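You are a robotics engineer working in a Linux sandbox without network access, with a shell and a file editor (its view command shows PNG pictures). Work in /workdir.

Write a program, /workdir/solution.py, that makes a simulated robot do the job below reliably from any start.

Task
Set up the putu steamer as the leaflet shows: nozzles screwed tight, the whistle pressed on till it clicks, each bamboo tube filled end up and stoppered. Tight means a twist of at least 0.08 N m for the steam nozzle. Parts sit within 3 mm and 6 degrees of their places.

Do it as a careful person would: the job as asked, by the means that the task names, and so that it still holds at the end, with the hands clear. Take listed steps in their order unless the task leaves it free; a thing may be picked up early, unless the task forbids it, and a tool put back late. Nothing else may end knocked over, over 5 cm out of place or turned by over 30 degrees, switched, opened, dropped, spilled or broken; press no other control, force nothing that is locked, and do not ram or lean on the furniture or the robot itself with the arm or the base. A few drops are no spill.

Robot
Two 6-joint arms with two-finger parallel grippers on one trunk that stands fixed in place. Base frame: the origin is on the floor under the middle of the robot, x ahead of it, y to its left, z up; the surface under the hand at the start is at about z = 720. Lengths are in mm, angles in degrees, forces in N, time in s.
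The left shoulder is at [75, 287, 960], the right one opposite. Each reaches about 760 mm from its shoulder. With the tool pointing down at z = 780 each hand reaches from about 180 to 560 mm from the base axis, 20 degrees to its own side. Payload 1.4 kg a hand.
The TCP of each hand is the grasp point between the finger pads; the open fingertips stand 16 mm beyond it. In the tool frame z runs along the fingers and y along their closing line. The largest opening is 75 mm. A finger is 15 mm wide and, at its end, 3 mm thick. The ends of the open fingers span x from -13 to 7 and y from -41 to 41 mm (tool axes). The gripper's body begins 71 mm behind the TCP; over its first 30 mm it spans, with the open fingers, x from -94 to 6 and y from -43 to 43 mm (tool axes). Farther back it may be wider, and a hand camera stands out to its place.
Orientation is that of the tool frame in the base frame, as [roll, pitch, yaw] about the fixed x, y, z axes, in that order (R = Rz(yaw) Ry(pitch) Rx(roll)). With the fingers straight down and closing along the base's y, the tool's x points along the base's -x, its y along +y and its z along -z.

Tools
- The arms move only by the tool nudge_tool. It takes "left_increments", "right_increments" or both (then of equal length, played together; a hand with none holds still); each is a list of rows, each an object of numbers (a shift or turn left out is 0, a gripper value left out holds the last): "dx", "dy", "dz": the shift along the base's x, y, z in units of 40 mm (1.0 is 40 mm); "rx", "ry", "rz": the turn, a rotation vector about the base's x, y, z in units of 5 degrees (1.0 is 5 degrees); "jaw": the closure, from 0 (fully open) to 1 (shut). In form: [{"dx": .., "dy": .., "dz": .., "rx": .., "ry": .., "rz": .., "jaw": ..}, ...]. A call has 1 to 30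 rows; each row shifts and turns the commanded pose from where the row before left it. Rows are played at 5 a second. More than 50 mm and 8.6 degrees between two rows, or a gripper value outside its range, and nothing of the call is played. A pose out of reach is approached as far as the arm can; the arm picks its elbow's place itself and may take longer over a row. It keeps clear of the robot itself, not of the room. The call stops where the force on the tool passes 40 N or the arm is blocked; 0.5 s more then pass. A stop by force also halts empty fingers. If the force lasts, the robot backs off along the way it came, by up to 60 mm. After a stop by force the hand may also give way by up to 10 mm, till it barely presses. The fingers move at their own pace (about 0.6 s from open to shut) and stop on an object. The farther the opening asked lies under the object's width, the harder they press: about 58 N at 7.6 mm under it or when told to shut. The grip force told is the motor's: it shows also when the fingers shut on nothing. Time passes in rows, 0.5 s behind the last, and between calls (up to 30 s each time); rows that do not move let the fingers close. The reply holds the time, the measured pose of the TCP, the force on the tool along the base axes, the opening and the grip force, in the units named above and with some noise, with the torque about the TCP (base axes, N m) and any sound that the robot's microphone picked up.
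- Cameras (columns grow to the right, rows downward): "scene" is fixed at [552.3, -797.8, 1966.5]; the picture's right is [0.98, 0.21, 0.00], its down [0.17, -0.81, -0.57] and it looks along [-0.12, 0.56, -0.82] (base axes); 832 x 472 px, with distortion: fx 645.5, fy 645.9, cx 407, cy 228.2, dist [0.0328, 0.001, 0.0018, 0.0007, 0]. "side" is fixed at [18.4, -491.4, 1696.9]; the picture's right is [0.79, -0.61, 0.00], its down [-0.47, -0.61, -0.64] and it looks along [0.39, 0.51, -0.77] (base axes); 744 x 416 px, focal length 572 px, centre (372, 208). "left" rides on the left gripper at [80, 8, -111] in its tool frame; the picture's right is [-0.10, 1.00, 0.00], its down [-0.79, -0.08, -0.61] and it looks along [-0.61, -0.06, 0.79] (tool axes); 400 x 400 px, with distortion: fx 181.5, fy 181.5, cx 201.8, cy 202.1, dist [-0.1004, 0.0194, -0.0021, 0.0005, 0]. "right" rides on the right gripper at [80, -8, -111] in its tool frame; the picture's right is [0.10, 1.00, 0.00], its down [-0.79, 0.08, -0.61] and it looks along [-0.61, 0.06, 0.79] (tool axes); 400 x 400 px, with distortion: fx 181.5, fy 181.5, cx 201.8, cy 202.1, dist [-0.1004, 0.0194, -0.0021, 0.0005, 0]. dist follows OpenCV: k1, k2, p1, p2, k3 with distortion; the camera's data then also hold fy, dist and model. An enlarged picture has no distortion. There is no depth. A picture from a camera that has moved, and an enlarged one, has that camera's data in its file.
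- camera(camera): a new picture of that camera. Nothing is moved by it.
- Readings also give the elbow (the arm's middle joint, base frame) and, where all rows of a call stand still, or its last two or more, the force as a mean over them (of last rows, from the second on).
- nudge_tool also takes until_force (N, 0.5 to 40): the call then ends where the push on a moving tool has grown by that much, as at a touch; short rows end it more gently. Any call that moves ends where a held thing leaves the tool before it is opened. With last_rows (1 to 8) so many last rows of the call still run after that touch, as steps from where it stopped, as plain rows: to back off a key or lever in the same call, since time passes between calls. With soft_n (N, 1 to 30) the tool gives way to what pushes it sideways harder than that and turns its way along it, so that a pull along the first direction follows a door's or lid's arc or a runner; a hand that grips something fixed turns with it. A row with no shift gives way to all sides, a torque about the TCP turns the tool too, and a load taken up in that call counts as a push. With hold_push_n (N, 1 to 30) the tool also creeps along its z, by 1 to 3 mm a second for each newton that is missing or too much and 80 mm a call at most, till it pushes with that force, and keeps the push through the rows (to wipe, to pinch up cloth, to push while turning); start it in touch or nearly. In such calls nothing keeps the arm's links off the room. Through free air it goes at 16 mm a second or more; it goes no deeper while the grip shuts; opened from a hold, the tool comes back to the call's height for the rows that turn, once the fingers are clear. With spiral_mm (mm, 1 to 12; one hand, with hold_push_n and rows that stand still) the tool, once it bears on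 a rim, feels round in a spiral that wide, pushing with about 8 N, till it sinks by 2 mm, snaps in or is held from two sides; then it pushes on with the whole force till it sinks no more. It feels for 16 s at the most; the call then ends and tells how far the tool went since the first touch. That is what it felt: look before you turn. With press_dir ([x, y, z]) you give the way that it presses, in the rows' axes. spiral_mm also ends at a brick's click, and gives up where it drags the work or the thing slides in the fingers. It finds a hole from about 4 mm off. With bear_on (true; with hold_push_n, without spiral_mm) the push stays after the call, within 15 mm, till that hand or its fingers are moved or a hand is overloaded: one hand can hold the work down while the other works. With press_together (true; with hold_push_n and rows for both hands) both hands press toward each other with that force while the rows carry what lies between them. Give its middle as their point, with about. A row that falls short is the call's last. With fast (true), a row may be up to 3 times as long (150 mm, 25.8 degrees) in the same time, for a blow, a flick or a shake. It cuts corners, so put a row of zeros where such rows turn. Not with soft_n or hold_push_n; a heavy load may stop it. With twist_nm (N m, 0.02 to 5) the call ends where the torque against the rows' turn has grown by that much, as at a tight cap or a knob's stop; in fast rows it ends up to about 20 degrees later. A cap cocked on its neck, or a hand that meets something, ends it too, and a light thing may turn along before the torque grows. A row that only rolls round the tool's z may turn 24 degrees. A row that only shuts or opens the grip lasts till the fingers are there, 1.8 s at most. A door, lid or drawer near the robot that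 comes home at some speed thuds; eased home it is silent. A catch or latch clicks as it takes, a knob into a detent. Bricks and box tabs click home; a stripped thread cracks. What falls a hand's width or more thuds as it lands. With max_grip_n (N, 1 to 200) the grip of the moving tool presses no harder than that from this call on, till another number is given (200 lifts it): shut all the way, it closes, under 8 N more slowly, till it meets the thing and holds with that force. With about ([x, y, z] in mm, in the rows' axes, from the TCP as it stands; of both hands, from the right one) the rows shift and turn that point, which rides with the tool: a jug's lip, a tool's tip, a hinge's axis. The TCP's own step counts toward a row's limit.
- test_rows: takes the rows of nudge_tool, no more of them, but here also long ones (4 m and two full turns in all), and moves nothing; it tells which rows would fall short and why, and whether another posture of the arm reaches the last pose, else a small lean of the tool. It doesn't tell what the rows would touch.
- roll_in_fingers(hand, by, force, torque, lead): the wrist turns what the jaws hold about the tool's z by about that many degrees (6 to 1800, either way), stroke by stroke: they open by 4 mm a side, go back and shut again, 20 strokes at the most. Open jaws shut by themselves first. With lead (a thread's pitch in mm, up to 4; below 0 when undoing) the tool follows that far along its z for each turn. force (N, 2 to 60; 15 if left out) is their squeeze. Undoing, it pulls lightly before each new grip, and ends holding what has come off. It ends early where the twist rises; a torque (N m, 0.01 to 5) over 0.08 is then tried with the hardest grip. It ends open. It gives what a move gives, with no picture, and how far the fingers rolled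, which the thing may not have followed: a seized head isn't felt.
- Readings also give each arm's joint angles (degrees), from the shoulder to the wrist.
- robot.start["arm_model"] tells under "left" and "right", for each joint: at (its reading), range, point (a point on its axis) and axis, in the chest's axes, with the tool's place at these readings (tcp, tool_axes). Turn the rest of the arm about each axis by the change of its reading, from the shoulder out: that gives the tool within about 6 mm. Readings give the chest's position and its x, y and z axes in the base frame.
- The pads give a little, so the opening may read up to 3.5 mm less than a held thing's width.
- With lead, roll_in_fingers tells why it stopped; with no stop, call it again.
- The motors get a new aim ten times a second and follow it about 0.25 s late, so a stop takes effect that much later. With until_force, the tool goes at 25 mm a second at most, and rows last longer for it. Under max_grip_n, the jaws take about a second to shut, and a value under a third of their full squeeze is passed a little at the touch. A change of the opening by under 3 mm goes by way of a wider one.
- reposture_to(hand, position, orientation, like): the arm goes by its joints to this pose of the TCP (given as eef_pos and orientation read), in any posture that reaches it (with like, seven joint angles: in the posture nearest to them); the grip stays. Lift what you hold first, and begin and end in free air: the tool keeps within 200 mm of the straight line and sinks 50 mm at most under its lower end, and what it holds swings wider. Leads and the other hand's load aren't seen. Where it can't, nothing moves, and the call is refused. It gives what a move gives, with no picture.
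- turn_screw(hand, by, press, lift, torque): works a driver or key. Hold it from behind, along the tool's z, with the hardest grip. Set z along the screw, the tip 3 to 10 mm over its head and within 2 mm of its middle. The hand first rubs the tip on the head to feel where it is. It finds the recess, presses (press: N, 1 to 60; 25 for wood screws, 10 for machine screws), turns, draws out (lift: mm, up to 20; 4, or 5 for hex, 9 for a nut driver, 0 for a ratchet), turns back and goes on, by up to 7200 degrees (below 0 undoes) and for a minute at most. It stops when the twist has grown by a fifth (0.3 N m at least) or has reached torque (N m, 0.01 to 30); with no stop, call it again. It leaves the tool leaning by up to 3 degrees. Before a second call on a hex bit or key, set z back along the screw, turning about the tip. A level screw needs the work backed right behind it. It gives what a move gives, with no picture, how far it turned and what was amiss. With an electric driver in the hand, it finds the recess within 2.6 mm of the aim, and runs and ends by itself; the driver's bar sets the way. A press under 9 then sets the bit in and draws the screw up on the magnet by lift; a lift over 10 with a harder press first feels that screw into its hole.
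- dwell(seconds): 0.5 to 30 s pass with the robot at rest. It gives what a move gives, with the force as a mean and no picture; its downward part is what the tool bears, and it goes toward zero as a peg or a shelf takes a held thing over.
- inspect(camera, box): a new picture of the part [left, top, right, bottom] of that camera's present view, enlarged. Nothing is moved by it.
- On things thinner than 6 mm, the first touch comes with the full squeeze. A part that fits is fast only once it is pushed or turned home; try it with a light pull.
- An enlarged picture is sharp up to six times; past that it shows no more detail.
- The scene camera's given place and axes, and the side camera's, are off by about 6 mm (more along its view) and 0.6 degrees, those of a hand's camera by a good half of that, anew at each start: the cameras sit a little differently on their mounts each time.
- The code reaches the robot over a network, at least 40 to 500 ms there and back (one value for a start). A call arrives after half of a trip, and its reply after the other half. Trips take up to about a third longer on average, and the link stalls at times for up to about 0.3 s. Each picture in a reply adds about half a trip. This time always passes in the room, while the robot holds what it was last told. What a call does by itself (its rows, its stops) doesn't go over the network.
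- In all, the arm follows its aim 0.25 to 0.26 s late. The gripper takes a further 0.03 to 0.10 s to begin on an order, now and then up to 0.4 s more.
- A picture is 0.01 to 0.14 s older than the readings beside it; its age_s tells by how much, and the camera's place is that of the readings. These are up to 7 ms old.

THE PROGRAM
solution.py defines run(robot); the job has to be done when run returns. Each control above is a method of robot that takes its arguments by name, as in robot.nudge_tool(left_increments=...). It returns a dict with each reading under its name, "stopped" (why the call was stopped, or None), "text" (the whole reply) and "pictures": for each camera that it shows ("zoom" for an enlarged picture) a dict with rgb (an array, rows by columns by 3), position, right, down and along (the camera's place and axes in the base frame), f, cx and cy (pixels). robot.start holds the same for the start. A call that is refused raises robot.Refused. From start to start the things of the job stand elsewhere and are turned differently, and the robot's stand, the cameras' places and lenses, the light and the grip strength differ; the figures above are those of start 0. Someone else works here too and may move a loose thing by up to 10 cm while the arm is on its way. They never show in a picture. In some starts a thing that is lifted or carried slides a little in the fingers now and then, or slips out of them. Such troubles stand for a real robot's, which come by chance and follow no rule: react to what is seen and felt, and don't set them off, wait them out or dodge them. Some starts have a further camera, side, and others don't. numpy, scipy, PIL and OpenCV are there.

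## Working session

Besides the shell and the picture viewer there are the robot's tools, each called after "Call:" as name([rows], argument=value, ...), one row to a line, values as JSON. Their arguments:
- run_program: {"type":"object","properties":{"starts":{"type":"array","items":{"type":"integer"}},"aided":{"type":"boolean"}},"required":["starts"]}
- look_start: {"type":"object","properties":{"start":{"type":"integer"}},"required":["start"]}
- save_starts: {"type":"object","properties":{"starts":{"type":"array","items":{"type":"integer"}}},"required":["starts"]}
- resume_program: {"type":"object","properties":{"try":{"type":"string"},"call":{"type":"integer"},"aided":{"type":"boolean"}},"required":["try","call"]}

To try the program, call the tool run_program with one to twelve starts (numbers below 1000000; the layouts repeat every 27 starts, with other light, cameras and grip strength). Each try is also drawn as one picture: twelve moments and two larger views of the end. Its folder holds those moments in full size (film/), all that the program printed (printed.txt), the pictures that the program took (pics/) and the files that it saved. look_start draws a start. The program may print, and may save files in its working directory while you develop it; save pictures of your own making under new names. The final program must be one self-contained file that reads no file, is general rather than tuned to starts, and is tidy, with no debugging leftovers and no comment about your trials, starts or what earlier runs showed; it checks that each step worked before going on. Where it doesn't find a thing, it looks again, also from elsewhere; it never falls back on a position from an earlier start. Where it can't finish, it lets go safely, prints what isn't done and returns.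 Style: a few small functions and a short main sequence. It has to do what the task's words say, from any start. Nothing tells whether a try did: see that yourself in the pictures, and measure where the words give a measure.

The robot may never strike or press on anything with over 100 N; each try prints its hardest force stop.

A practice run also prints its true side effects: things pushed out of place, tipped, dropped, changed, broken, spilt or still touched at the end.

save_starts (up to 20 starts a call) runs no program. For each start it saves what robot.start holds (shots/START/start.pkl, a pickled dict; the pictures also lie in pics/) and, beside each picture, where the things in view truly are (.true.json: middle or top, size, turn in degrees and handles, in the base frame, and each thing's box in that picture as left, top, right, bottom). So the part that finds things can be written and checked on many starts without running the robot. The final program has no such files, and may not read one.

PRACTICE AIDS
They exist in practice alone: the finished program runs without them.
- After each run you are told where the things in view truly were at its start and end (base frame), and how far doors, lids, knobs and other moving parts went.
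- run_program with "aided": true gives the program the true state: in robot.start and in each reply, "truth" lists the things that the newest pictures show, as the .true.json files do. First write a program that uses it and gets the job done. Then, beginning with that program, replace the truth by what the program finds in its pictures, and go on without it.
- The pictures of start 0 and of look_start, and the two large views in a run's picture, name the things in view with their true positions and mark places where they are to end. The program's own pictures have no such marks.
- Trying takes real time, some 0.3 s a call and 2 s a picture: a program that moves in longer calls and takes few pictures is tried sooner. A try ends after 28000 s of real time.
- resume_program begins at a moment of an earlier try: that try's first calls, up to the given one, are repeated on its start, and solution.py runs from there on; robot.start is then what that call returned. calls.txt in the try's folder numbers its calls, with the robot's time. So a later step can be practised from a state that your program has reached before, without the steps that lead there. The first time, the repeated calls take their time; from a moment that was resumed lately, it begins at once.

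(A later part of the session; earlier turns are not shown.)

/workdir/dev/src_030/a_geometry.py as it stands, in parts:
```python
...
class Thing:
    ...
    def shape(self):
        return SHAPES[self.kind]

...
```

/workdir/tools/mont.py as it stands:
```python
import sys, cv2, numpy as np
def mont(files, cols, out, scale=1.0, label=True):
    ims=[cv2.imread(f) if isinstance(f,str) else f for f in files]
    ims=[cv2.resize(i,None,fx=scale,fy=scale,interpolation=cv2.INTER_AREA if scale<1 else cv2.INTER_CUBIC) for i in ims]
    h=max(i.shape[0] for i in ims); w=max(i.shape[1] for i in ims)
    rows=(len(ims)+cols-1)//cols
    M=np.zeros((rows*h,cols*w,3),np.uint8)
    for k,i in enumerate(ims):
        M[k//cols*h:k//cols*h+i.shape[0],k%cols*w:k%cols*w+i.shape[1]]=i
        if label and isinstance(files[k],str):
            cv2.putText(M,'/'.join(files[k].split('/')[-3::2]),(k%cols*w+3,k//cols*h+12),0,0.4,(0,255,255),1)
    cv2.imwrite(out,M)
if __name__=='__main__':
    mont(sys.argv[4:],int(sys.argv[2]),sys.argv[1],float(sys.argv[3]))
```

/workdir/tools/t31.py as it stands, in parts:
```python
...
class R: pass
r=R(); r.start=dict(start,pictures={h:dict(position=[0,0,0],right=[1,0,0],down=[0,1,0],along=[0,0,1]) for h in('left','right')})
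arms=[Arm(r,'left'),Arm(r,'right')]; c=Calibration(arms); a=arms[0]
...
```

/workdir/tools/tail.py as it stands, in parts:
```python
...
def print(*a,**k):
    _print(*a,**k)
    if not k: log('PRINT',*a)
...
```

Call:
run_program(starts=[5436,5412,5413,5414,5415,5416,5417,5418,5419,5420,5421,5422])

```text
start 5436: the program ran to its end; ended at 637 s after 428 calls; force stops 0; side effects: none; picture: runs/039_start5436/film.png
truly, at the start (base frame, mm): putu boiler middle [515.0, 148.0, 760.0], turned -90.0 degrees; boiler lid middle [508.0, 547.0, 750.0], turned -91.0 degrees; bamboo tube middle [527.0, -56.0, 756.0], turned -90.0 degrees; wooden stopper middle [457.0, -30.0, 740.0], turned -125.0 degrees; bamboo tube middle [527.0, -134.0, 756.0], turned -90.0 degrees; wooden stopper middle [461.0, -134.0, 740.0], turned 114.0 degrees; bamboo tube middle [518.0, -237.0, 756.0], turned -93.0 degrees; wooden stopper middle [433.0, -261.0, 740.0], turned -3.0 degrees; steam nozzle middle [285.0, 310.0, 733.0], turned -163.0 degrees; steam nozzle middle [419.0, 352.0, 738.0], turned -121.0 degrees; steam nozzle middle [408.0, 184.0, 733.0], turned 97.0 degrees; steam whistle middle [714.0, -155.0, 738.0], turned -44.0 degrees; red bamboo tray middle [493.0, -166.0, 726.0], turned -90.0 degrees
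truly, at the end (base frame, mm): putu boiler middle [515.0, 149.0, 760.0], turned -90.0 degrees; boiler lid middle [514.0, 150.0, 818.0], turned -89.0 degrees; bamboo tube middle [527.0, -56.0, 756.0], turned -90.0 degrees; wooden stopper middle [457.0, -30.0, 740.0], turned -125.0 degrees; bamboo tube middle [527.0, -134.0, 756.0], turned -90.0 degrees; wooden stopper middle [461.0, -134.0, 740.0], turned 114.0 degrees; bamboo tube middle [518.0, -237.0, 756.0], turned -93.0 degrees; wooden stopper middle [433.0, -261.0, 740.0], turned -3.0 degrees; steam nozzle middle [285.0, 310.0, 733.0], turned -163.0 degrees; steam nozzle middle [418.0, 352.0, 738.0], turned -120.0 degrees; steam nozzle middle [485.0, 219.0, 816.0], turned 99.0 degrees; steam whistle middle [714.0, -155.0, 738.0], turned -44.0 degrees; red bamboo tray middle [493.0, -166.0, 726.0], turned -90.0 degrees; red putu tray middle [505.0, 503.0, 726.0], turned -90.0 degrees
Stopping: a nozzle is jammed on the rim of a tray.
Not put on: nozzle, nozzle, whistle, tube, tube, tube, stopper, stopper, stopper

start 5412: the program ran to its end; ended at 1367 s after 894 calls; force stops 0; side effects: none; picture: runs/039_start5412/film.png
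truly, at the start (base frame, mm): putu boiler middle [529.0, -59.0, 760.0], turned -94.0 degrees; boiler lid middle [498.0, 294.0, 750.0], turned -93.0 degrees; bamboo tube middle [498.0, -229.0, 756.0], turned 90.0 degrees; wooden stopper middle [425.0, -263.0, 740.0], turned -178.0 degrees; bamboo tube middle [527.0, -334.0, 756.0], turned -90.0 degrees; wooden stopper middle [457.0, -352.0, 740.0], turned 145.0 degrees; bamboo tube middle [517.0, -422.0, 756.0], turned 100.0 degrees; wooden stopper middle [496.0, -494.0, 740.0], turned 40.0 degrees; steam nozzle middle [298.0, 125.0, 733.0], turned 136.0 degrees; steam nozzle middle [383.0, -68.0, 733.0], turned -73.0 degrees; steam nozzle middle [547.0, 128.0, 737.0], turned -93.0 degrees; steam whistle middle [567.0, -464.0, 742.0], turned 147.0 degrees; red putu tray middle [496.0, 249.0, 726.0], turned -93.0 degrees; red bamboo tray middle [493.0, -366.0, 726.0], turned -90.0 degrees
truly, at the end (base frame, mm): putu boiler middle [527.0, -60.0, 760.0], turned -95.0 degrees; boiler lid middle [526.0, -60.0, 818.0], turned -95.0 degrees; bamboo tube middle [507.0, 13.0, 835.0], turned 117.0 degrees; wooden stopper middle [507.0, 12.0, 875.0], turned -142.0 degrees; bamboo tube middle [499.0, -58.0, 835.0], turned -54.0 degrees; wooden stopper middle [498.0, -58.0, 875.0], turned 180.0 degrees; bamboo tube middle [493.0, -127.0, 835.0], turned 146.0 degrees; wooden stopper middle [493.0, -127.0, 875.0], turned 85.0 degrees; steam nozzle middle [492.0, -127.0, 816.0], turned 43.0 degrees; steam nozzle middle [499.0, -58.0, 816.0], turned -88.0 degrees; steam nozzle middle [505.0, 12.0, 816.0], turned -109.0 degrees; steam whistle middle [554.0, -149.0, 821.0], turned 179.0 degrees; red bamboo tray middle [493.0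, -366.0, 726.0], turned -90.0 degrees; red putu tray middle [496.0, 249.0, 726.0], turned -93.0 degrees
The steamer is set up.

start 5413: the program ran to its end; ended at 1583 s after 1024 calls; force stops 0; side effects: none; picture: runs/039_start5413/film.png
truly, at the start (base frame, mm): putu boiler middle [581.0, 0.0, 760.0], turned -88.0 degrees; boiler lid middle [543.0, 349.0, 750.0], turned -90.0 degrees; bamboo tube middle [563.0, -190.0, 756.0], turned -90.0 degrees; wooden stopper middle [483.0, -191.0, 740.0], turned -90.0 degrees; bamboo tube middle [563.0, -268.0, 756.0], turned -90.0 degrees; wooden stopper middle [483.0, -269.0, 740.0], turned -90.0 degrees; bamboo tube middle [564.0, -346.0, 756.0], turned -90.0 degrees; wooden stopper middle [584.0, -436.0, 740.0], turned -23.0 degrees; steam nozzle middle [474.0, 96.0, 733.0], turned -61.0 degrees; steam nozzle middle [436.0, 366.0, 733.0], turned -165.0 degrees; steam nozzle middle [395.0, 216.0, 733.0], turned 132.0 degrees; steam whistle middle [535.0, -509.0, 738.0], turned -131.0 degrees; red putu tray middle [543.0, 304.0, 726.0], turned -90.0 degrees; red bamboo tray middle [529.0, -300.0, 726.0], turned -90.0 degrees
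truly, at the end (base frame, mm): putu boiler middle [579.0, 1.0, 760.0], turned -88.0 degrees; boiler lid middle [580.0, 1.0, 818.0], turned -88.0 degrees; bamboo tube middle [551.0, 71.0, 835.0], turned -58.0 degrees; wooden stopper middle [552.0, 71.0, 875.0], turned -55.0 degrees; bamboo tube middle [552.0, 2.0, 835.0], turned -59.0 degrees; wooden stopper middle [553.0, 2.0, 875.0], turned -58.0 degrees; bamboo tube middle [555.0, -69.0, 835.0], turned -58.0 degrees; wooden stopper middle [555.0, -69.0, 875.0], turned 19.0 degrees; steam nozzle middle [554.0, -70.0, 816.0], turned -79.0 degrees; steam nozzle middle [550.0, 70.0, 816.0], turned 168.0 degrees; steam nozzle middle [552.0, 0.0, 816.0], turned 145.0 degrees; steam whistle middle [619.0, -83.0, 821.0], turned -82.0 degrees; red bamboo tray middle [529.0, -300.0, 726.0], turned -90.0 degrees; red putu tray middle [543.0, 304.0, 726.0], turned -90.0 degrees
The steamer is set up.

start 5414: the program ran to its end; ended at 1726 s after 998 calls; force stops 0; side effects: none; picture: runs/039_start5414/film.png
truly, at the start (base frame, mm): putu boiler middle [511.0, 249.0, 760.0], turned -83.0 degrees; boiler lid middle [470.0, 620.0, 750.0], turned -91.0 degrees; bamboo tube middle [527.0, 44.0, 756.0], turned -90.0 degrees; wooden stopper middle [447.0, 44.0, 740.0], turned -90.0 degrees; bamboo tube middle [507.0, -62.0, 756.0], turned 142.0 degrees; wooden stopper middle [447.0, -34.0, 740.0], turned -90.0 degrees; bamboo tube middle [525.0, -154.0, 756.0], turned -40.0 degrees; wooden stopper middle [572.0, -290.0, 736.0], turned -48.0 degrees; steam nozzle middle [340.0, 324.0, 733.0], turned -102.0 degrees; steam nozzle middle [346.0, 146.0, 733.0], turned 106.0 degrees; steam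 nozzle middle [346.0, 245.0, 733.0], turned 63.0 degrees; steam whistle middle [409.0, -248.0, 738.0], turned 168.0 degrees; red bamboo tray middle [493.0, -66.0, 726.0], turned -90.0 degrees
truly, at the end (base frame, mm): putu boiler middle [513.0, 248.0, 760.0], turned -82.0 degrees; boiler lid middle [514.0, 248.0, 818.0], turned -82.0 degrees; bamboo tube middle [478.0, 314.0, 835.0], turned -64.0 degrees; wooden stopper middle [478.0, 314.0, 875.0], turned -51.0 degrees; bamboo tube middle [486.0, 245.0, 835.0], turned -171.0 degrees; wooden stopper middle [487.0, 245.0, 875.0], turned -47.0 degrees; bamboo tube middle [497.0, 175.0, 835.0], turned 18.0 degrees; wooden stopper middle [498.0, 175.0, 875.0], turned 12.0 degrees; steam nozzle middle [477.0, 314.0, 816.0], turned -53.0 degrees; steam nozzle middle [496.0, 175.0, 816.0], turned 115.0 degrees; steam nozzle middle [486.0, 245.0, 816.0], turned 65.0 degrees; steam whistle middle [561.0, 168.0, 821.0], turned -111.0 degrees; red putu tray middle [469.0, 575.0, 726.0], turned -91.0 degrees; red bamboo tray middle [493.0, -66.0, 726.0], turned -90.0 degrees
The steamer is set up.

start 5415: the program ran to its end; ended at 1413 s after 1015 calls; force stops 0; side effects: none; picture: runs/039_start5415/film.png
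truly, at the start (base frame, mm): putu boiler middle [516.0, 54.0, 760.0], turned -88.0 degrees; boiler lid middle [503.0, 426.0, 750.0], turned -90.0 degrees; bamboo tube middle [536.0, -160.0, 756.0], turned -94.0 degrees; wooden stopper middle [454.0, -125.0, 740.0], turned -17.0 degrees; bamboo tube middle [532.0, -229.0, 756.0], turned -153.0 degrees; wooden stopper middle [450.0, -233.0, 740.0], turned -94.0 degrees; bamboo tube middle [487.0, -380.0, 756.0], turned -166.0 degrees; wooden stopper middle [432.0, -295.0, 740.0], turned -44.0 degrees; steam nozzle middle [630.0, 309.0, 733.0], turned -175.0 degrees; steam nozzle middle [364.0, 314.0, 733.0], turned 92.0 degrees; steam nozzle middle [389.0, -21.0, 733.0], turned -53.0 degrees; steam whistle middle [475.0, -508.0, 738.0], turned 124.0 degrees; red bamboo tray middle [494.0, -268.0, 726.0], turned -94.0 degrees; red putu tray middle [503.0, 381.0, 726.0], turned -90.0 degrees; steamer leaflet middle [716.0, 15.0, 853.0], turned -88.0 degrees
truly, at the end (base frame, mm): putu boiler middle [517.0, 54.0, 760.0], turned -88.0 degrees; boiler lid middle [516.0, 53.0, 818.0], turned -88.0 degrees; bamboo tube middle [487.0, 123.0, 835.0], turned -42.0 degrees; wooden stopper middle [488.0, 123.0, 875.0], turned 27.0 degrees; bamboo tube middle [490.0, 53.0, 835.0], turned -118.0 degrees; wooden stopper middle [489.0, 53.0, 875.0], turned -60.0 degrees; bamboo tube middle [492.0, -17.0, 835.0], turned -121.0 degrees; wooden stopper middle [491.0, -18.0, 875.0], turned -10.0 degrees; steam nozzle middle [486.0, 122.0, 816.0], turned 159.0 degrees; steam nozzle middle [488.0, 52.0, 816.0], turned 66.0 degrees; steam nozzle middle [491.0, -18.0, 816.0], turned -71.0 degrees; steam whistle middle [555.0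, -32.0, 821.0], turned -180.0 degrees; red bamboo tray middle [494.0, -268.0, 726.0], turned -94.0 degrees; red putu tray middle [503.0, 381.0, 726.0], turned -90.0 degrees
The steamer is set up.

start 5416: the program ran to its end; ended at 1667 s after 1053 calls; force stops 0; side effects: none; picture: runs/039_start5416/film.png
truly, at the start (base frame, mm): putu boiler middle [529.0, 1.0, 760.0], turned -85.0 degrees; boiler lid middle [497.0, 364.0, 750.0], turned -89.0 degrees; bamboo tube middle [520.0, -216.0, 756.0], turned 41.0 degrees; wooden stopper middle [447.0, -206.0, 740.0], turned -90.0 degrees; bamboo tube middle [527.0, -284.0, 756.0], turned -90.0 degrees; wooden stopper middle [447.0, -284.0, 740.0], turned -90.0 degrees; bamboo tube middle [527.0, -362.0, 756.0], turned -90.0 degrees; wooden stopper middle [441.0, -342.0, 740.0], turned -85.0 degrees; steam nozzle middle [366.0, -138.0, 733.0], turned -102.0 degrees; steam nozzle middle [412.0, 112.0, 733.0], turned 15.0 degrees; steam nozzle middle [368.0, -36.0, 733.0], turned -108.0 degrees; steam whistle middle [493.0, -498.0, 738.0], turned -174.0 degrees; red bamboo tray middle [493.0, -316.0, 726.0], turned -90.0 degrees; red putu tray middle [497.0, 319.0, 726.0], turned -89.0 degrees
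truly, at the end (base frame, mm): putu boiler middle [530.0, 1.0, 760.0], turned -84.0 degrees; boiler lid middle [531.0, 2.0, 818.0], turned -84.0 degrees; bamboo tube middle [498.0, 70.0, 835.0], turned 76.0 degrees; wooden stopper middle [498.0, 71.0, 875.0], turned -73.0 degrees; bamboo tube middle [504.0, -1.0, 835.0], turned -64.0 degrees; wooden stopper middle [504.0, 0.0, 875.0], turned -63.0 degrees; bamboo tube middle [511.0, -70.0, 835.0], turned -52.0 degrees; wooden stopper middle [511.0, -70.0, 875.0], turned -58.0 degrees; steam nozzle middle [510.0, -70.0, 816.0], turned -107.0 degrees; steam nozzle middle [496.0, 69.0, 816.0], turned 21.0 degrees; steam nozzle middle [503.0, -1.0, 816.0], turned -123.0 degrees; steam whistle middle [575.0, -80.0, 821.0], turned -132.0 degrees; red putu tray middle [497.0, 319.0, 726.0], turned -89.0 degrees; red bamboo tray middle [493.0, -316.0, 726.0], turned -90.0 degrees
Trying again: the tube is not where it was.
The steamer is set up.

start 5417: the program ran to its end; ended at 1724 s after 1115 calls; force stops 0; side effects: none; picture: runs/039_start5417/film.png
truly, at the start (base frame, mm): putu boiler middle [519.0, 96.0, 760.0], turned -91.0 degrees; boiler lid middle [485.0, 454.0, 750.0], turned -90.0 degrees; bamboo tube middle [517.0, -111.0, 756.0], turned -91.0 degrees; wooden stopper middle [430.0, -128.0, 740.0], turned -163.0 degrees; bamboo tube middle [515.0, -189.0, 756.0], turned -91.0 degrees; wooden stopper middle [435.0, -187.0, 740.0], turned -91.0 degrees; bamboo tube middle [436.0, -331.0, 756.0], turned -131.0 degrees; wooden stopper middle [433.0, -265.0, 740.0], turned -91.0 degrees; steam nozzle middle [613.0, 349.0, 733.0], turned 129.0 degrees; steam nozzle middle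 [274.0, 363.0, 733.0], turned 140.0 degrees; steam nozzle middle [403.0, 101.0, 733.0], turned 31.0 degrees; steam whistle middle [549.0, -317.0, 742.0], turned 63.0 degrees; red bamboo tray middle [481.0, -220.0, 726.0], turned -91.0 degrees; red putu tray middle [485.0, 409.0, 726.0], turned -90.0 degrees
truly, at the end (base frame, mm): putu boiler middle [517.0, 97.0, 760.0], turned -92.0 degrees; boiler lid middle [516.0, 98.0, 818.0], turned -91.0 degrees; bamboo tube middle [491.0, 167.0, 835.0], turned -74.0 degrees; wooden stopper middle [491.0, 167.0, 875.0], turned -103.0 degrees; bamboo tube middle [490.0, 99.0, 835.0], turned -43.0 degrees; wooden stopper middle [491.0, 99.0, 875.0], turned -63.0 degrees; bamboo tube middle [486.0, 30.0, 835.0], turned -90.0 degrees; wooden stopper middle [487.0, 30.0, 875.0], turned -61.0 degrees; steam nozzle middle [490.0, 168.0, 816.0], turned 115.0 degrees; steam nozzle middle [488.0, 98.0, 816.0], turned -178.0 degrees; steam nozzle middle [487.0, 28.0, 816.0], turned 36.0 degrees; steam whistle middle [550.0, 11.0, 821.0], turned 119.0 degrees; red putu tray middle [485.0, 409.0, 726.0], turned -90.0 degrees; red bamboo tray middle [481.0, -220.0, 726.0], turned -91.0 degrees
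Trying again: the nozzle slipped out of the fingers.
The steamer is set up.

start 5418: the program ran to its end; ended at 1551 s after 1046 calls; force stops 0; side effects: none; picture: runs/039_start5418/film.png
truly, at the start (base frame, mm): putu boiler middle [572.0, 188.0, 760.0], turned -85.0 degrees; boiler lid middle [511.0, 547.0, 750.0], turned -83.0 degrees; bamboo tube middle [577.0, -6.0, 756.0], turned -90.0 degrees; wooden stopper middle [497.0, -6.0, 740.0], turned -90.0 degrees; bamboo tube middle [577.0, -84.0, 756.0], turned -90.0 degrees; wooden stopper middle [497.0, -84.0, 740.0], turned -90.0 degrees; bamboo tube middle [357.0, -148.0, 752.0], turned 44.0 degrees; wooden stopper middle [519.0, -194.0, 740.0], turned -26.0 degrees; steam nozzle middle [657.0, 514.0, 733.0], turned 110.0 degrees; steam nozzle middle [432.0, 117.0, 733.0], turned 45.0 degrees; steam nozzle middle [435.0, 266.0, 733.0], turned 153.0 degrees; steam whistle middle [366.0, -266.0, 738.0], turned 113.0 degrees
truly, at the end (base frame, mm): putu boiler middle [574.0, 189.0, 760.0], turned -83.0 degrees; boiler lid middle [575.0, 190.0, 818.0], turned -83.0 degrees; bamboo tube middle [540.0, 255.0, 835.0], turned -64.0 degrees; wooden stopper middle [540.0, 255.0, 875.0], turned -63.0 degrees; bamboo tube middle [548.0, 187.0, 835.0], turned -55.0 degrees; wooden stopper middle [548.0, 186.0, 875.0], turned -65.0 degrees; bamboo tube middle [557.0, 117.0, 835.0], turned 2.0 degrees; wooden stopper middle [557.0, 118.0, 875.0], turned 8.0 degrees; steam nozzle middle [539.0, 256.0, 816.0], turned 90.0 degrees; steam nozzle middle [555.0, 117.0, 816.0], turned 4.0 degrees; steam nozzle middle [547.0, 187.0, 816.0], turned 136.0 degrees; steam whistle middle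 [621.0, 109.0, 821.0], turned 87.0 degrees; red putu tray middle [516.0, 502.0, 726.0], turned -83.0 degrees; red bamboo tray middle [543.0, -116.0, 726.0], turned -90.0 degrees
Trying again: the nozzle is not where it was.
Trying again: the nozzle slipped out of the fingers.
The steamer is set up.

start 5419: the program ran to its end; ended at 1628 s after 1050 calls; force stops 0; side effects: none; picture: runs/039_start5419/film.png
truly, at the start (base frame, mm): putu boiler middle [528.0, -8.0, 760.0], turned -96.0 degrees; boiler lid middle [502.0, 353.0, 750.0], turned -91.0 degrees; bamboo tube middle [333.0, -187.0, 752.0], turned 87.0 degrees; wooden stopper middle [453.0, -175.0, 740.0], turned -7.0 degrees; bamboo tube middle [270.0, -242.0, 752.0], turned 26.0 degrees; wooden stopper middle [437.0, -259.0, 740.0], turned 94.0 degrees; bamboo tube middle [536.0, -396.0, 756.0], turned -157.0 degrees; wooden stopper middle [706.0, -251.0, 736.0], turned 12.0 degrees; steam nozzle middle [337.0, 292.0, 733.0], turned -40.0 degrees; steam nozzle middle [371.0, -86.0, 733.0], turned -175.0 degrees; steam nozzle middle [406.0, 55.0, 733.0], turned 126.0 degrees; steam whistle middle [521.0, -471.0, 742.0], turned 161.0 degrees; red bamboo tray middle [493.0, -316.0, 726.0], turned -90.0 degrees; red putu tray middle [502.0, 308.0, 726.0], turned -91.0 degrees
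truly, at the end (base frame, mm): putu boiler middle [528.0, -8.0, 760.0], turned -96.0 degrees; boiler lid middle [528.0, -8.0, 818.0], turned -96.0 degrees; bamboo tube middle [509.0, 65.0, 835.0], turned 61.0 degrees; wooden stopper middle [509.0, 66.0, 875.0], turned 17.0 degrees; bamboo tube middle [493.0, -74.0, 835.0], turned -34.0 degrees; wooden stopper middle [501.0, -6.0, 875.0], turned 118.0 degrees; bamboo tube middle [501.0, -5.0, 835.0], turned -115.0 degrees; wooden stopper middle [494.0, -74.0, 875.0], turned 45.0 degrees; steam nozzle middle [508.0, 64.0, 816.0], turned -50.0 degrees; steam nozzle middle [492.0, -75.0, 816.0], turned 167.0 degrees; steam nozzle middle [500.0, -5.0, 816.0], turned 130.0 degrees; steam whistle middle [554.0, -98.0, 821.0], turned -158.0 degrees; red bamboo tray middle [493.0, -316.0, 726.0], turned -90.0 degrees; red putu tray middle [502.0, 308.0, 726.0], turned -91.0 degrees
Trying again: the nozzle is not where it was.
The steamer is set up.

start 5420: the program ran to its end; ended at 1640 s after 1140 calls; force stops 0; side effects: none; picture: runs/039_start5420/film.png
truly, at the start (base frame, mm): putu boiler middle [586.0, -13.0, 760.0], turned -89.0 degrees; boiler lid middle [555.0, 356.0, 750.0], turned -91.0 degrees; bamboo tube middle [330.0, -161.0, 752.0], turned 78.0 degrees; wooden stopper middle [485.0, -200.0, 740.0], turned 172.0 degrees; bamboo tube middle [577.0, -284.0, 756.0], turned -90.0 degrees; wooden stopper middle [497.0, -284.0, 740.0], turned -90.0 degrees; bamboo tube middle [577.0, -362.0, 756.0], turned -90.0 degrees; wooden stopper middle [678.0, -367.0, 736.0], turned 126.0 degrees; steam nozzle middle [657.0, 360.0, 733.0], turned -176.0 degrees; steam nozzle middle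 [380.0, -38.0, 733.0], turned 56.0 degrees; steam nozzle middle [482.0, 205.0, 737.0], turned 83.0 degrees; steam whistle middle [567.0, -498.0, 738.0], turned -25.0 degrees
truly, at the end (base frame, mm): putu boiler middle [586.0, -12.0, 760.0], turned -88.0 degrees; boiler lid middle [586.0, -12.0, 818.0], turned -89.0 degrees; bamboo tube middle [558.0, 57.0, 835.0], turned 40.0 degrees; wooden stopper middle [558.0, 57.0, 875.0], turned -156.0 degrees; bamboo tube middle [559.0, -12.0, 835.0], turned -58.0 degrees; wooden stopper middle [560.0, -12.0, 875.0], turned -59.0 degrees; bamboo tube middle [561.0, -83.0, 835.0], turned -58.0 degrees; wooden stopper middle [562.0, -83.0, 875.0], turned 157.0 degrees; steam nozzle middle [560.0, -83.0, 816.0], turned 96.0 degrees; steam nozzle middle [556.0, 57.0, 816.0], turned 107.0 degrees; steam nozzle middle [558.0, -13.0, 816.0], turned 52.0 degrees; steam whistle middle [624.0, -97.0, 821.0], turned 13.0 degrees; red bamboo tray middle [543.0, -316.0, 726.0], turned -90.0 degrees; red putu tray middle [554.0, 311.0, 726.0], turned -91.0 degrees
The steamer is set up.

start 5421: the program ran to its end; ended at 1584 s after 1049 calls; force stops 0; side effects: none; picture: runs/039_start5421/film.png
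truly, at the start (base frame, mm): putu boiler middle [568.0, -12.0, 760.0], turned -88.0 degrees; boiler lid middle [491.0, 381.0, 750.0], turned -82.0 degrees; bamboo tube middle [609.0, -188.0, 756.0], turned 63.0 degrees; wooden stopper middle [501.0, -177.0, 740.0], turned 170.0 degrees; bamboo tube middle [577.0, -284.0, 756.0], turned -90.0 degrees; wooden stopper middle [497.0, -284.0, 740.0], turned -90.0 degrees; bamboo tube middle [394.0, -374.0, 752.0], turned -12.0 degrees; wooden stopper middle [512.0, -385.0, 740.0], turned 179.0 degrees; steam nozzle middle [670.0, 302.0, 733.0], turned -12.0 degrees; steam nozzle middle [391.0, 75.0, 733.0], turned 32.0 degrees; steam nozzle middle [452.0, 191.0, 737.0], turned 109.0 degrees; steam whistle middle [675.0, -559.0, 738.0], turned -179.0 degrees; red putu tray middle [497.0, 336.0, 726.0], turned -82.0 degrees
truly, at the end (base frame, mm): putu boiler middle [566.0, -12.0, 760.0], turned -89.0 degrees; boiler lid middle [567.0, -12.0, 818.0], turned -89.0 degrees; bamboo tube middle [538.0, 59.0, 835.0], turned 91.0 degrees; wooden stopper middle [539.0, 58.0, 875.0], turned -169.0 degrees; bamboo tube middle [538.0, -13.0, 835.0], turned -58.0 degrees; wooden stopper middle [538.0, -14.0, 875.0], turned -57.0 degrees; bamboo tube middle [542.0, -82.0, 835.0], turned 32.0 degrees; wooden stopper middle [542.0, -82.0, 875.0], turned -150.0 degrees; steam nozzle middle [538.0, 57.0, 816.0], turned -40.0 degrees; steam nozzle middle [539.0, -13.0, 816.0], turned 33.0 degrees; steam nozzle middle [541.0, -83.0, 816.0], turned 91.0 degrees; steam whistle middle [605.0, -97.0, 821.0], turned -141.0 degrees; red putu tray middle [497.0, 336.0, 726.0], turned -82.0 degrees; red bamboo tray middle [543.0, -316.0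, 726.0], turned -90.0 degrees
The steamer is set up.

start 5422: the program ran to its end; ended at 1664 s after 917 calls; force stops 0; side effects: none; picture: runs/039_start5422/film.png
truly, at the start (base frame, mm): putu boiler middle [382.0, -10.0, 760.0], turned 163.0 degrees; boiler lid middle [544.0, 357.0, 750.0], turned -90.0 degrees; bamboo tube middle [336.0, -158.0, 752.0], turned -116.0 degrees; wooden stopper middle [512.0, -181.0, 740.0], turned -95.0 degrees; bamboo tube middle [580.0, -305.0, 756.0], turned -40.0 degrees; wooden stopper middle [497.0, -284.0, 740.0], turned -90.0 degrees; bamboo tube middle [554.0, -388.0, 756.0], turned 111.0 degrees; wooden stopper middle [613.0, -440.0, 740.0], turned -157.0 degrees; steam nozzle middle [518.0, 159.0, 737.0], turned -135.0 degrees; steam nozzle middle [416.0, 175.0, 733.0], turned -144.0 degrees; steam nozzle middle [681.0, 271.0, 733.0], turned 68.0 degrees; steam whistle middle [371.0, -540.0, 738.0], turned -74.0 degrees; red putu tray middle [544.0, 312.0, 726.0], turned -90.0 degrees; red bamboo tray middle [543.0, -316.0, 726.0], turned -90.0 degrees
truly, at the end (base frame, mm): putu boiler middle [382.0, -9.0, 760.0], turned 163.0 degrees; boiler lid middle [381.0, -9.0, 818.0], turned -17.0 degrees; bamboo tube middle [305.0, -16.0, 835.0], turned -59.0 degrees; wooden stopper middle [305.0, -17.0, 875.0], turned -21.0 degrees; bamboo tube middle [374.0, -36.0, 835.0], turned 23.0 degrees; wooden stopper middle [375.0, -37.0, 875.0], turned -48.0 degrees; bamboo tube middle [439.0, -56.0, 835.0], turned 143.0 degrees; wooden stopper middle [438.0, -56.0, 875.0], turned -105.0 degrees; steam nozzle middle [373.0, -36.0, 816.0], turned -132.0 degrees; steam nozzle middle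 [306.0, -16.0, 816.0], turned 139.0 degrees; steam nozzle middle [440.0, -56.0, 816.0], turned 12.0 degrees; steam whistle middle [474.0, 0.0, 821.0], turned -1.0 degrees; red bamboo tray middle [543.0, -316.0, 726.0], turned -90.0 degrees; red putu tray middle [544.0, 312.0, 726.0], turned -90.0 degrees
The steamer is set up.
```

View /workdir/runs/039_start5422/film.png

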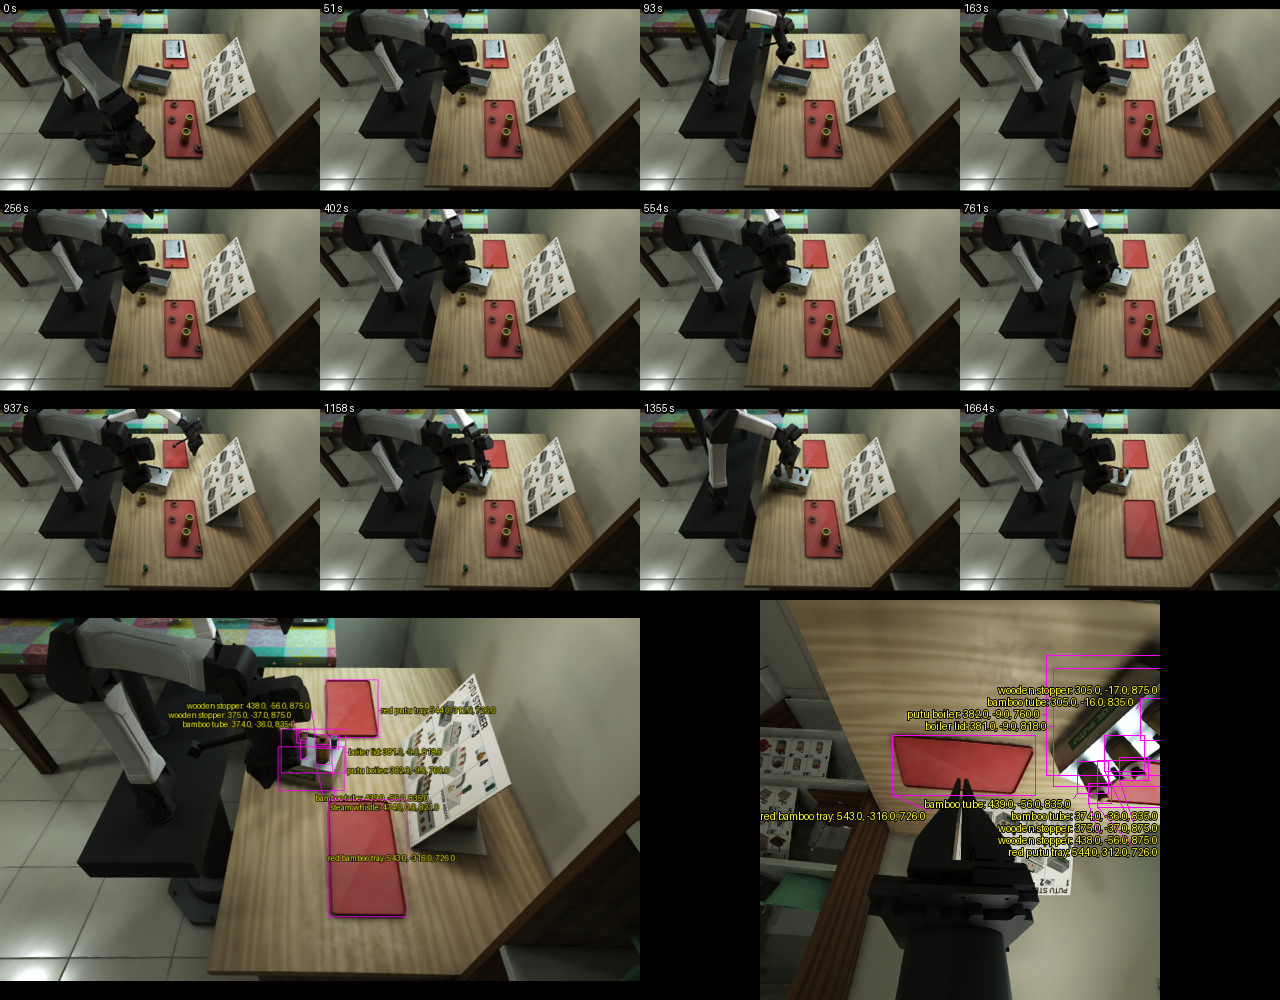

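View /workdir/runs/039_start5436/film.png

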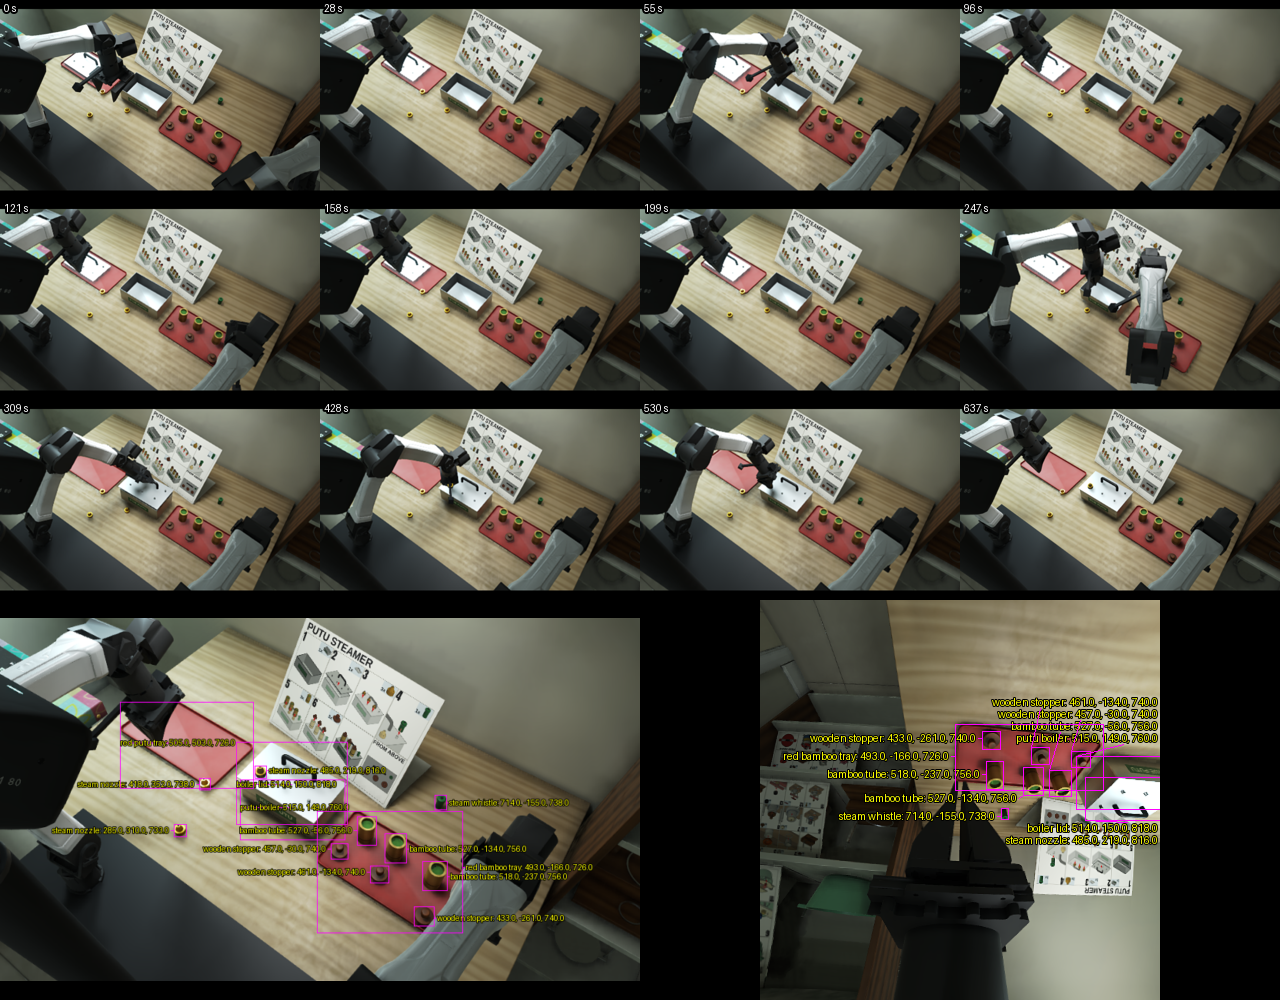

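```bash
cd /workdir && cmp solution.py dev/final_039.py && ls runs/039_start5422 && head -c 600 runs/039_start5422/calls.txt && for d in runs/039*; do echo $d $(grep -c "twist_nm" $d/calls.txt) $(grep -c "hold_push_n" $d/calls.txt) $(grep -ci "snap\|click" $d/calls.txt); done
```

```text
calls.txt
film
film.png
pics
printed.txt
solution.py
1 2.3 s nudge_tool
2 4.1 s nudge_tool
3 5.9 s nudge_tool
4 6.2 s inspect
5 10.1 s nudge_tool
6 11.9 s nudge_tool
7 13.8 s nudge_tool
8 14.1 s inspect
9 16.1 s nudge_tool
10 18.0 s nudge_tool
11 18.3 s inspect
12 23.2 s inspect
13 27.8 s inspect
14 31.8 s inspect
15 35.8 s inspect
16 36.4 s inspect
17 37.0 s inspect
18 37.5 s inspect
19 38.1 s inspect
20 42.9 s inspect
21 47.6 s inspect
22 51.5 s inspect
23 55.5 s inspect
24 56.1 s inspect
25 56.7 s inspect
26 61.6 s nudge_tool
27 62.0 s inspect
28 65.3 s nudge_tool
29 65.7 s inspect
30 70.3 s nudge_tool
31 70.6 s inspect
32 75.0 s nudge_tool
3runs/039_start5412 0 0 0
runs/039_start5413 0 0 0
runs/039_start5414 0 0 0
runs/039_start5415 0 0 0
runs/039_start5416 0 0 0
runs/039_start5417 0 0 0
runs/039_start5418 0 0 0
runs/039_start5419 0 0 0
runs/039_start5420 0 0 0
runs/039_start5421 0 0 0
runs/039_start5422 0 0 0
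runs/039_start5436 0 0 0
```

```bash
cd /workdir && cat tools/show.py; ls runs/039_start5422/pics | grep png | head -60 | tr '\n' ' '; ls runs/039_start5422/pics | wc -l; sed -n 26,75p runs/039_start5422/calls.txt | awk '{printf "%s:%s ",$1,substr($4,1,1)}'
```

```text
import sys,glob,os
from mont import mont
if os.path.exists('v/a.png'): os.remove('v/a.png')
out=[]
for a in sys.argv[1:]:
    if not a.isdigit(): fs=sorted(glob.glob(glob.glob(f'runs/{a}')[0]+'/fit/*.jpg'))
    else: out.append(min(fs,key=lambda f:abs(int(os.path.basename(f)[:4])-int(a))))
mont(out,4,'v/a.png',0.9,label=False)
000_left.png 000_right.png 000_scene.png 000_side.png 005_zoom.png 010_zoom.png 014_zoom.png 015_zoom.png 017_zoom.png 018_zoom.png 020_zoom.png 021_zoom.png 022_zoom.png 024_zoom.png 025_zoom.png 026_zoom.png 028_zoom.png 029_zoom.png 031_zoom.png 032_zoom.png 033_zoom.png 036_zoom.png 039_zoom.png 042_zoom.png 044_zoom.png 047_zoom.png 050_zoom.png 052_zoom.png 055_zoom.png 057_zoom.png 060_zoom.png 061_zoom.png 062_zoom.png 063_zoom.png 064_zoom.png 065_zoom.png 067_zoom.png 068_zoom.png 069_zoom.png 070_zoom.png 071_zoom.png 072_zoom.png 073_zoom.png 075_zoom.png 076_zoom.png 077_zoom.png 081_zoom.png 082_zoom.png 083_zoom.png 084_zoom.png 085_zoom.png 086_zoom.png 087_zoom.png 089_zoom.png 090_zoom.png 091_zoom.png 092_zoom.png 093_zoom.png 097_zoom.png 098_zoom.png 1014
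26:n 27:i 28:n 29:i 30:n 31:i 32:n 33:i 34:n 35:i 36:n 37:i 38:n 39:i 40:n 41:i 42:n 43:i 44:n 45:i 46:i 47:i 48:i 49:i 50:i 51:i 52:i 53:i 54:i 55:i 56:i 57:i 58:i 59:i 60:i 61:n 62:n 63:i 64:i 65:i 66:i 67:i 68:i 69:i 70:i 71:i 72:i 73:i 74:i 75:n 
```

```bash
cd /workdir && OMP_NUM_THREADS=1 python3 - <<'E'
import json,glob,cv2,numpy as np
out=[]
fs=sorted(glob.glob('runs/039_start5422/pics/*_zoom.json'),key=lambda f:int(f.split('/')[-1].split('_')[0]))
c=np.array([382,-10,760])
for f in fs[:130]:
    d=json.load(open(f))
    p=np.array(d['position']); a=np.array(d['along']); r=np.array(d['right']); dn=np.array(d['down'])
    im=cv2.imread(f[:-5]+'.png'); v=c-p
    u=np.array([v@r,v@dn])/(v@a)*d['f']+[d['cx'],d['cy']]
    if np.abs(u/np.array(im.shape[1::-1])-.5).max()<.15 and np.linalg.norm(v)<340:
        az=np.degrees(np.arctan2(-v[1],-v[0]))
        print(f[-14:],p.round(),round(az))
        im=cv2.resize(im,(400,400)); im=(255*(im/255.)**.6).astype(np.uint8)
        cv2.putText(im,f'from {az:.0f} deg',(5,20),0,.6,(0,255,255),2); out.append(im)
out=out[:8]; out+= [np.zeros_like(out[0])]*(8-len(out))
cv2.imwrite('v/sides.png',np.vstack([np.hstack(out[:4]),np.hstack(out[4:])]))
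E
ls v | head -50
```

```text
/036_zoom.json [240.  52. 971.] 156
/039_zoom.json [304. 156. 940.] 115
/042_zoom.json [225. -59. 962.] -163
/044_zoom.json [247. 167. 890.] 127
/050_zoom.json [251. -71. 968.] -155
/052_zoom.json [ 307. -166.  937.] -116
/055_zoom.json [222.  36. 958.] 164
/057_zoom.json [218. -82. 941.] -156
a.png
b.png
err.pkl
layouts.pkl
o1
o2
sides.png
```

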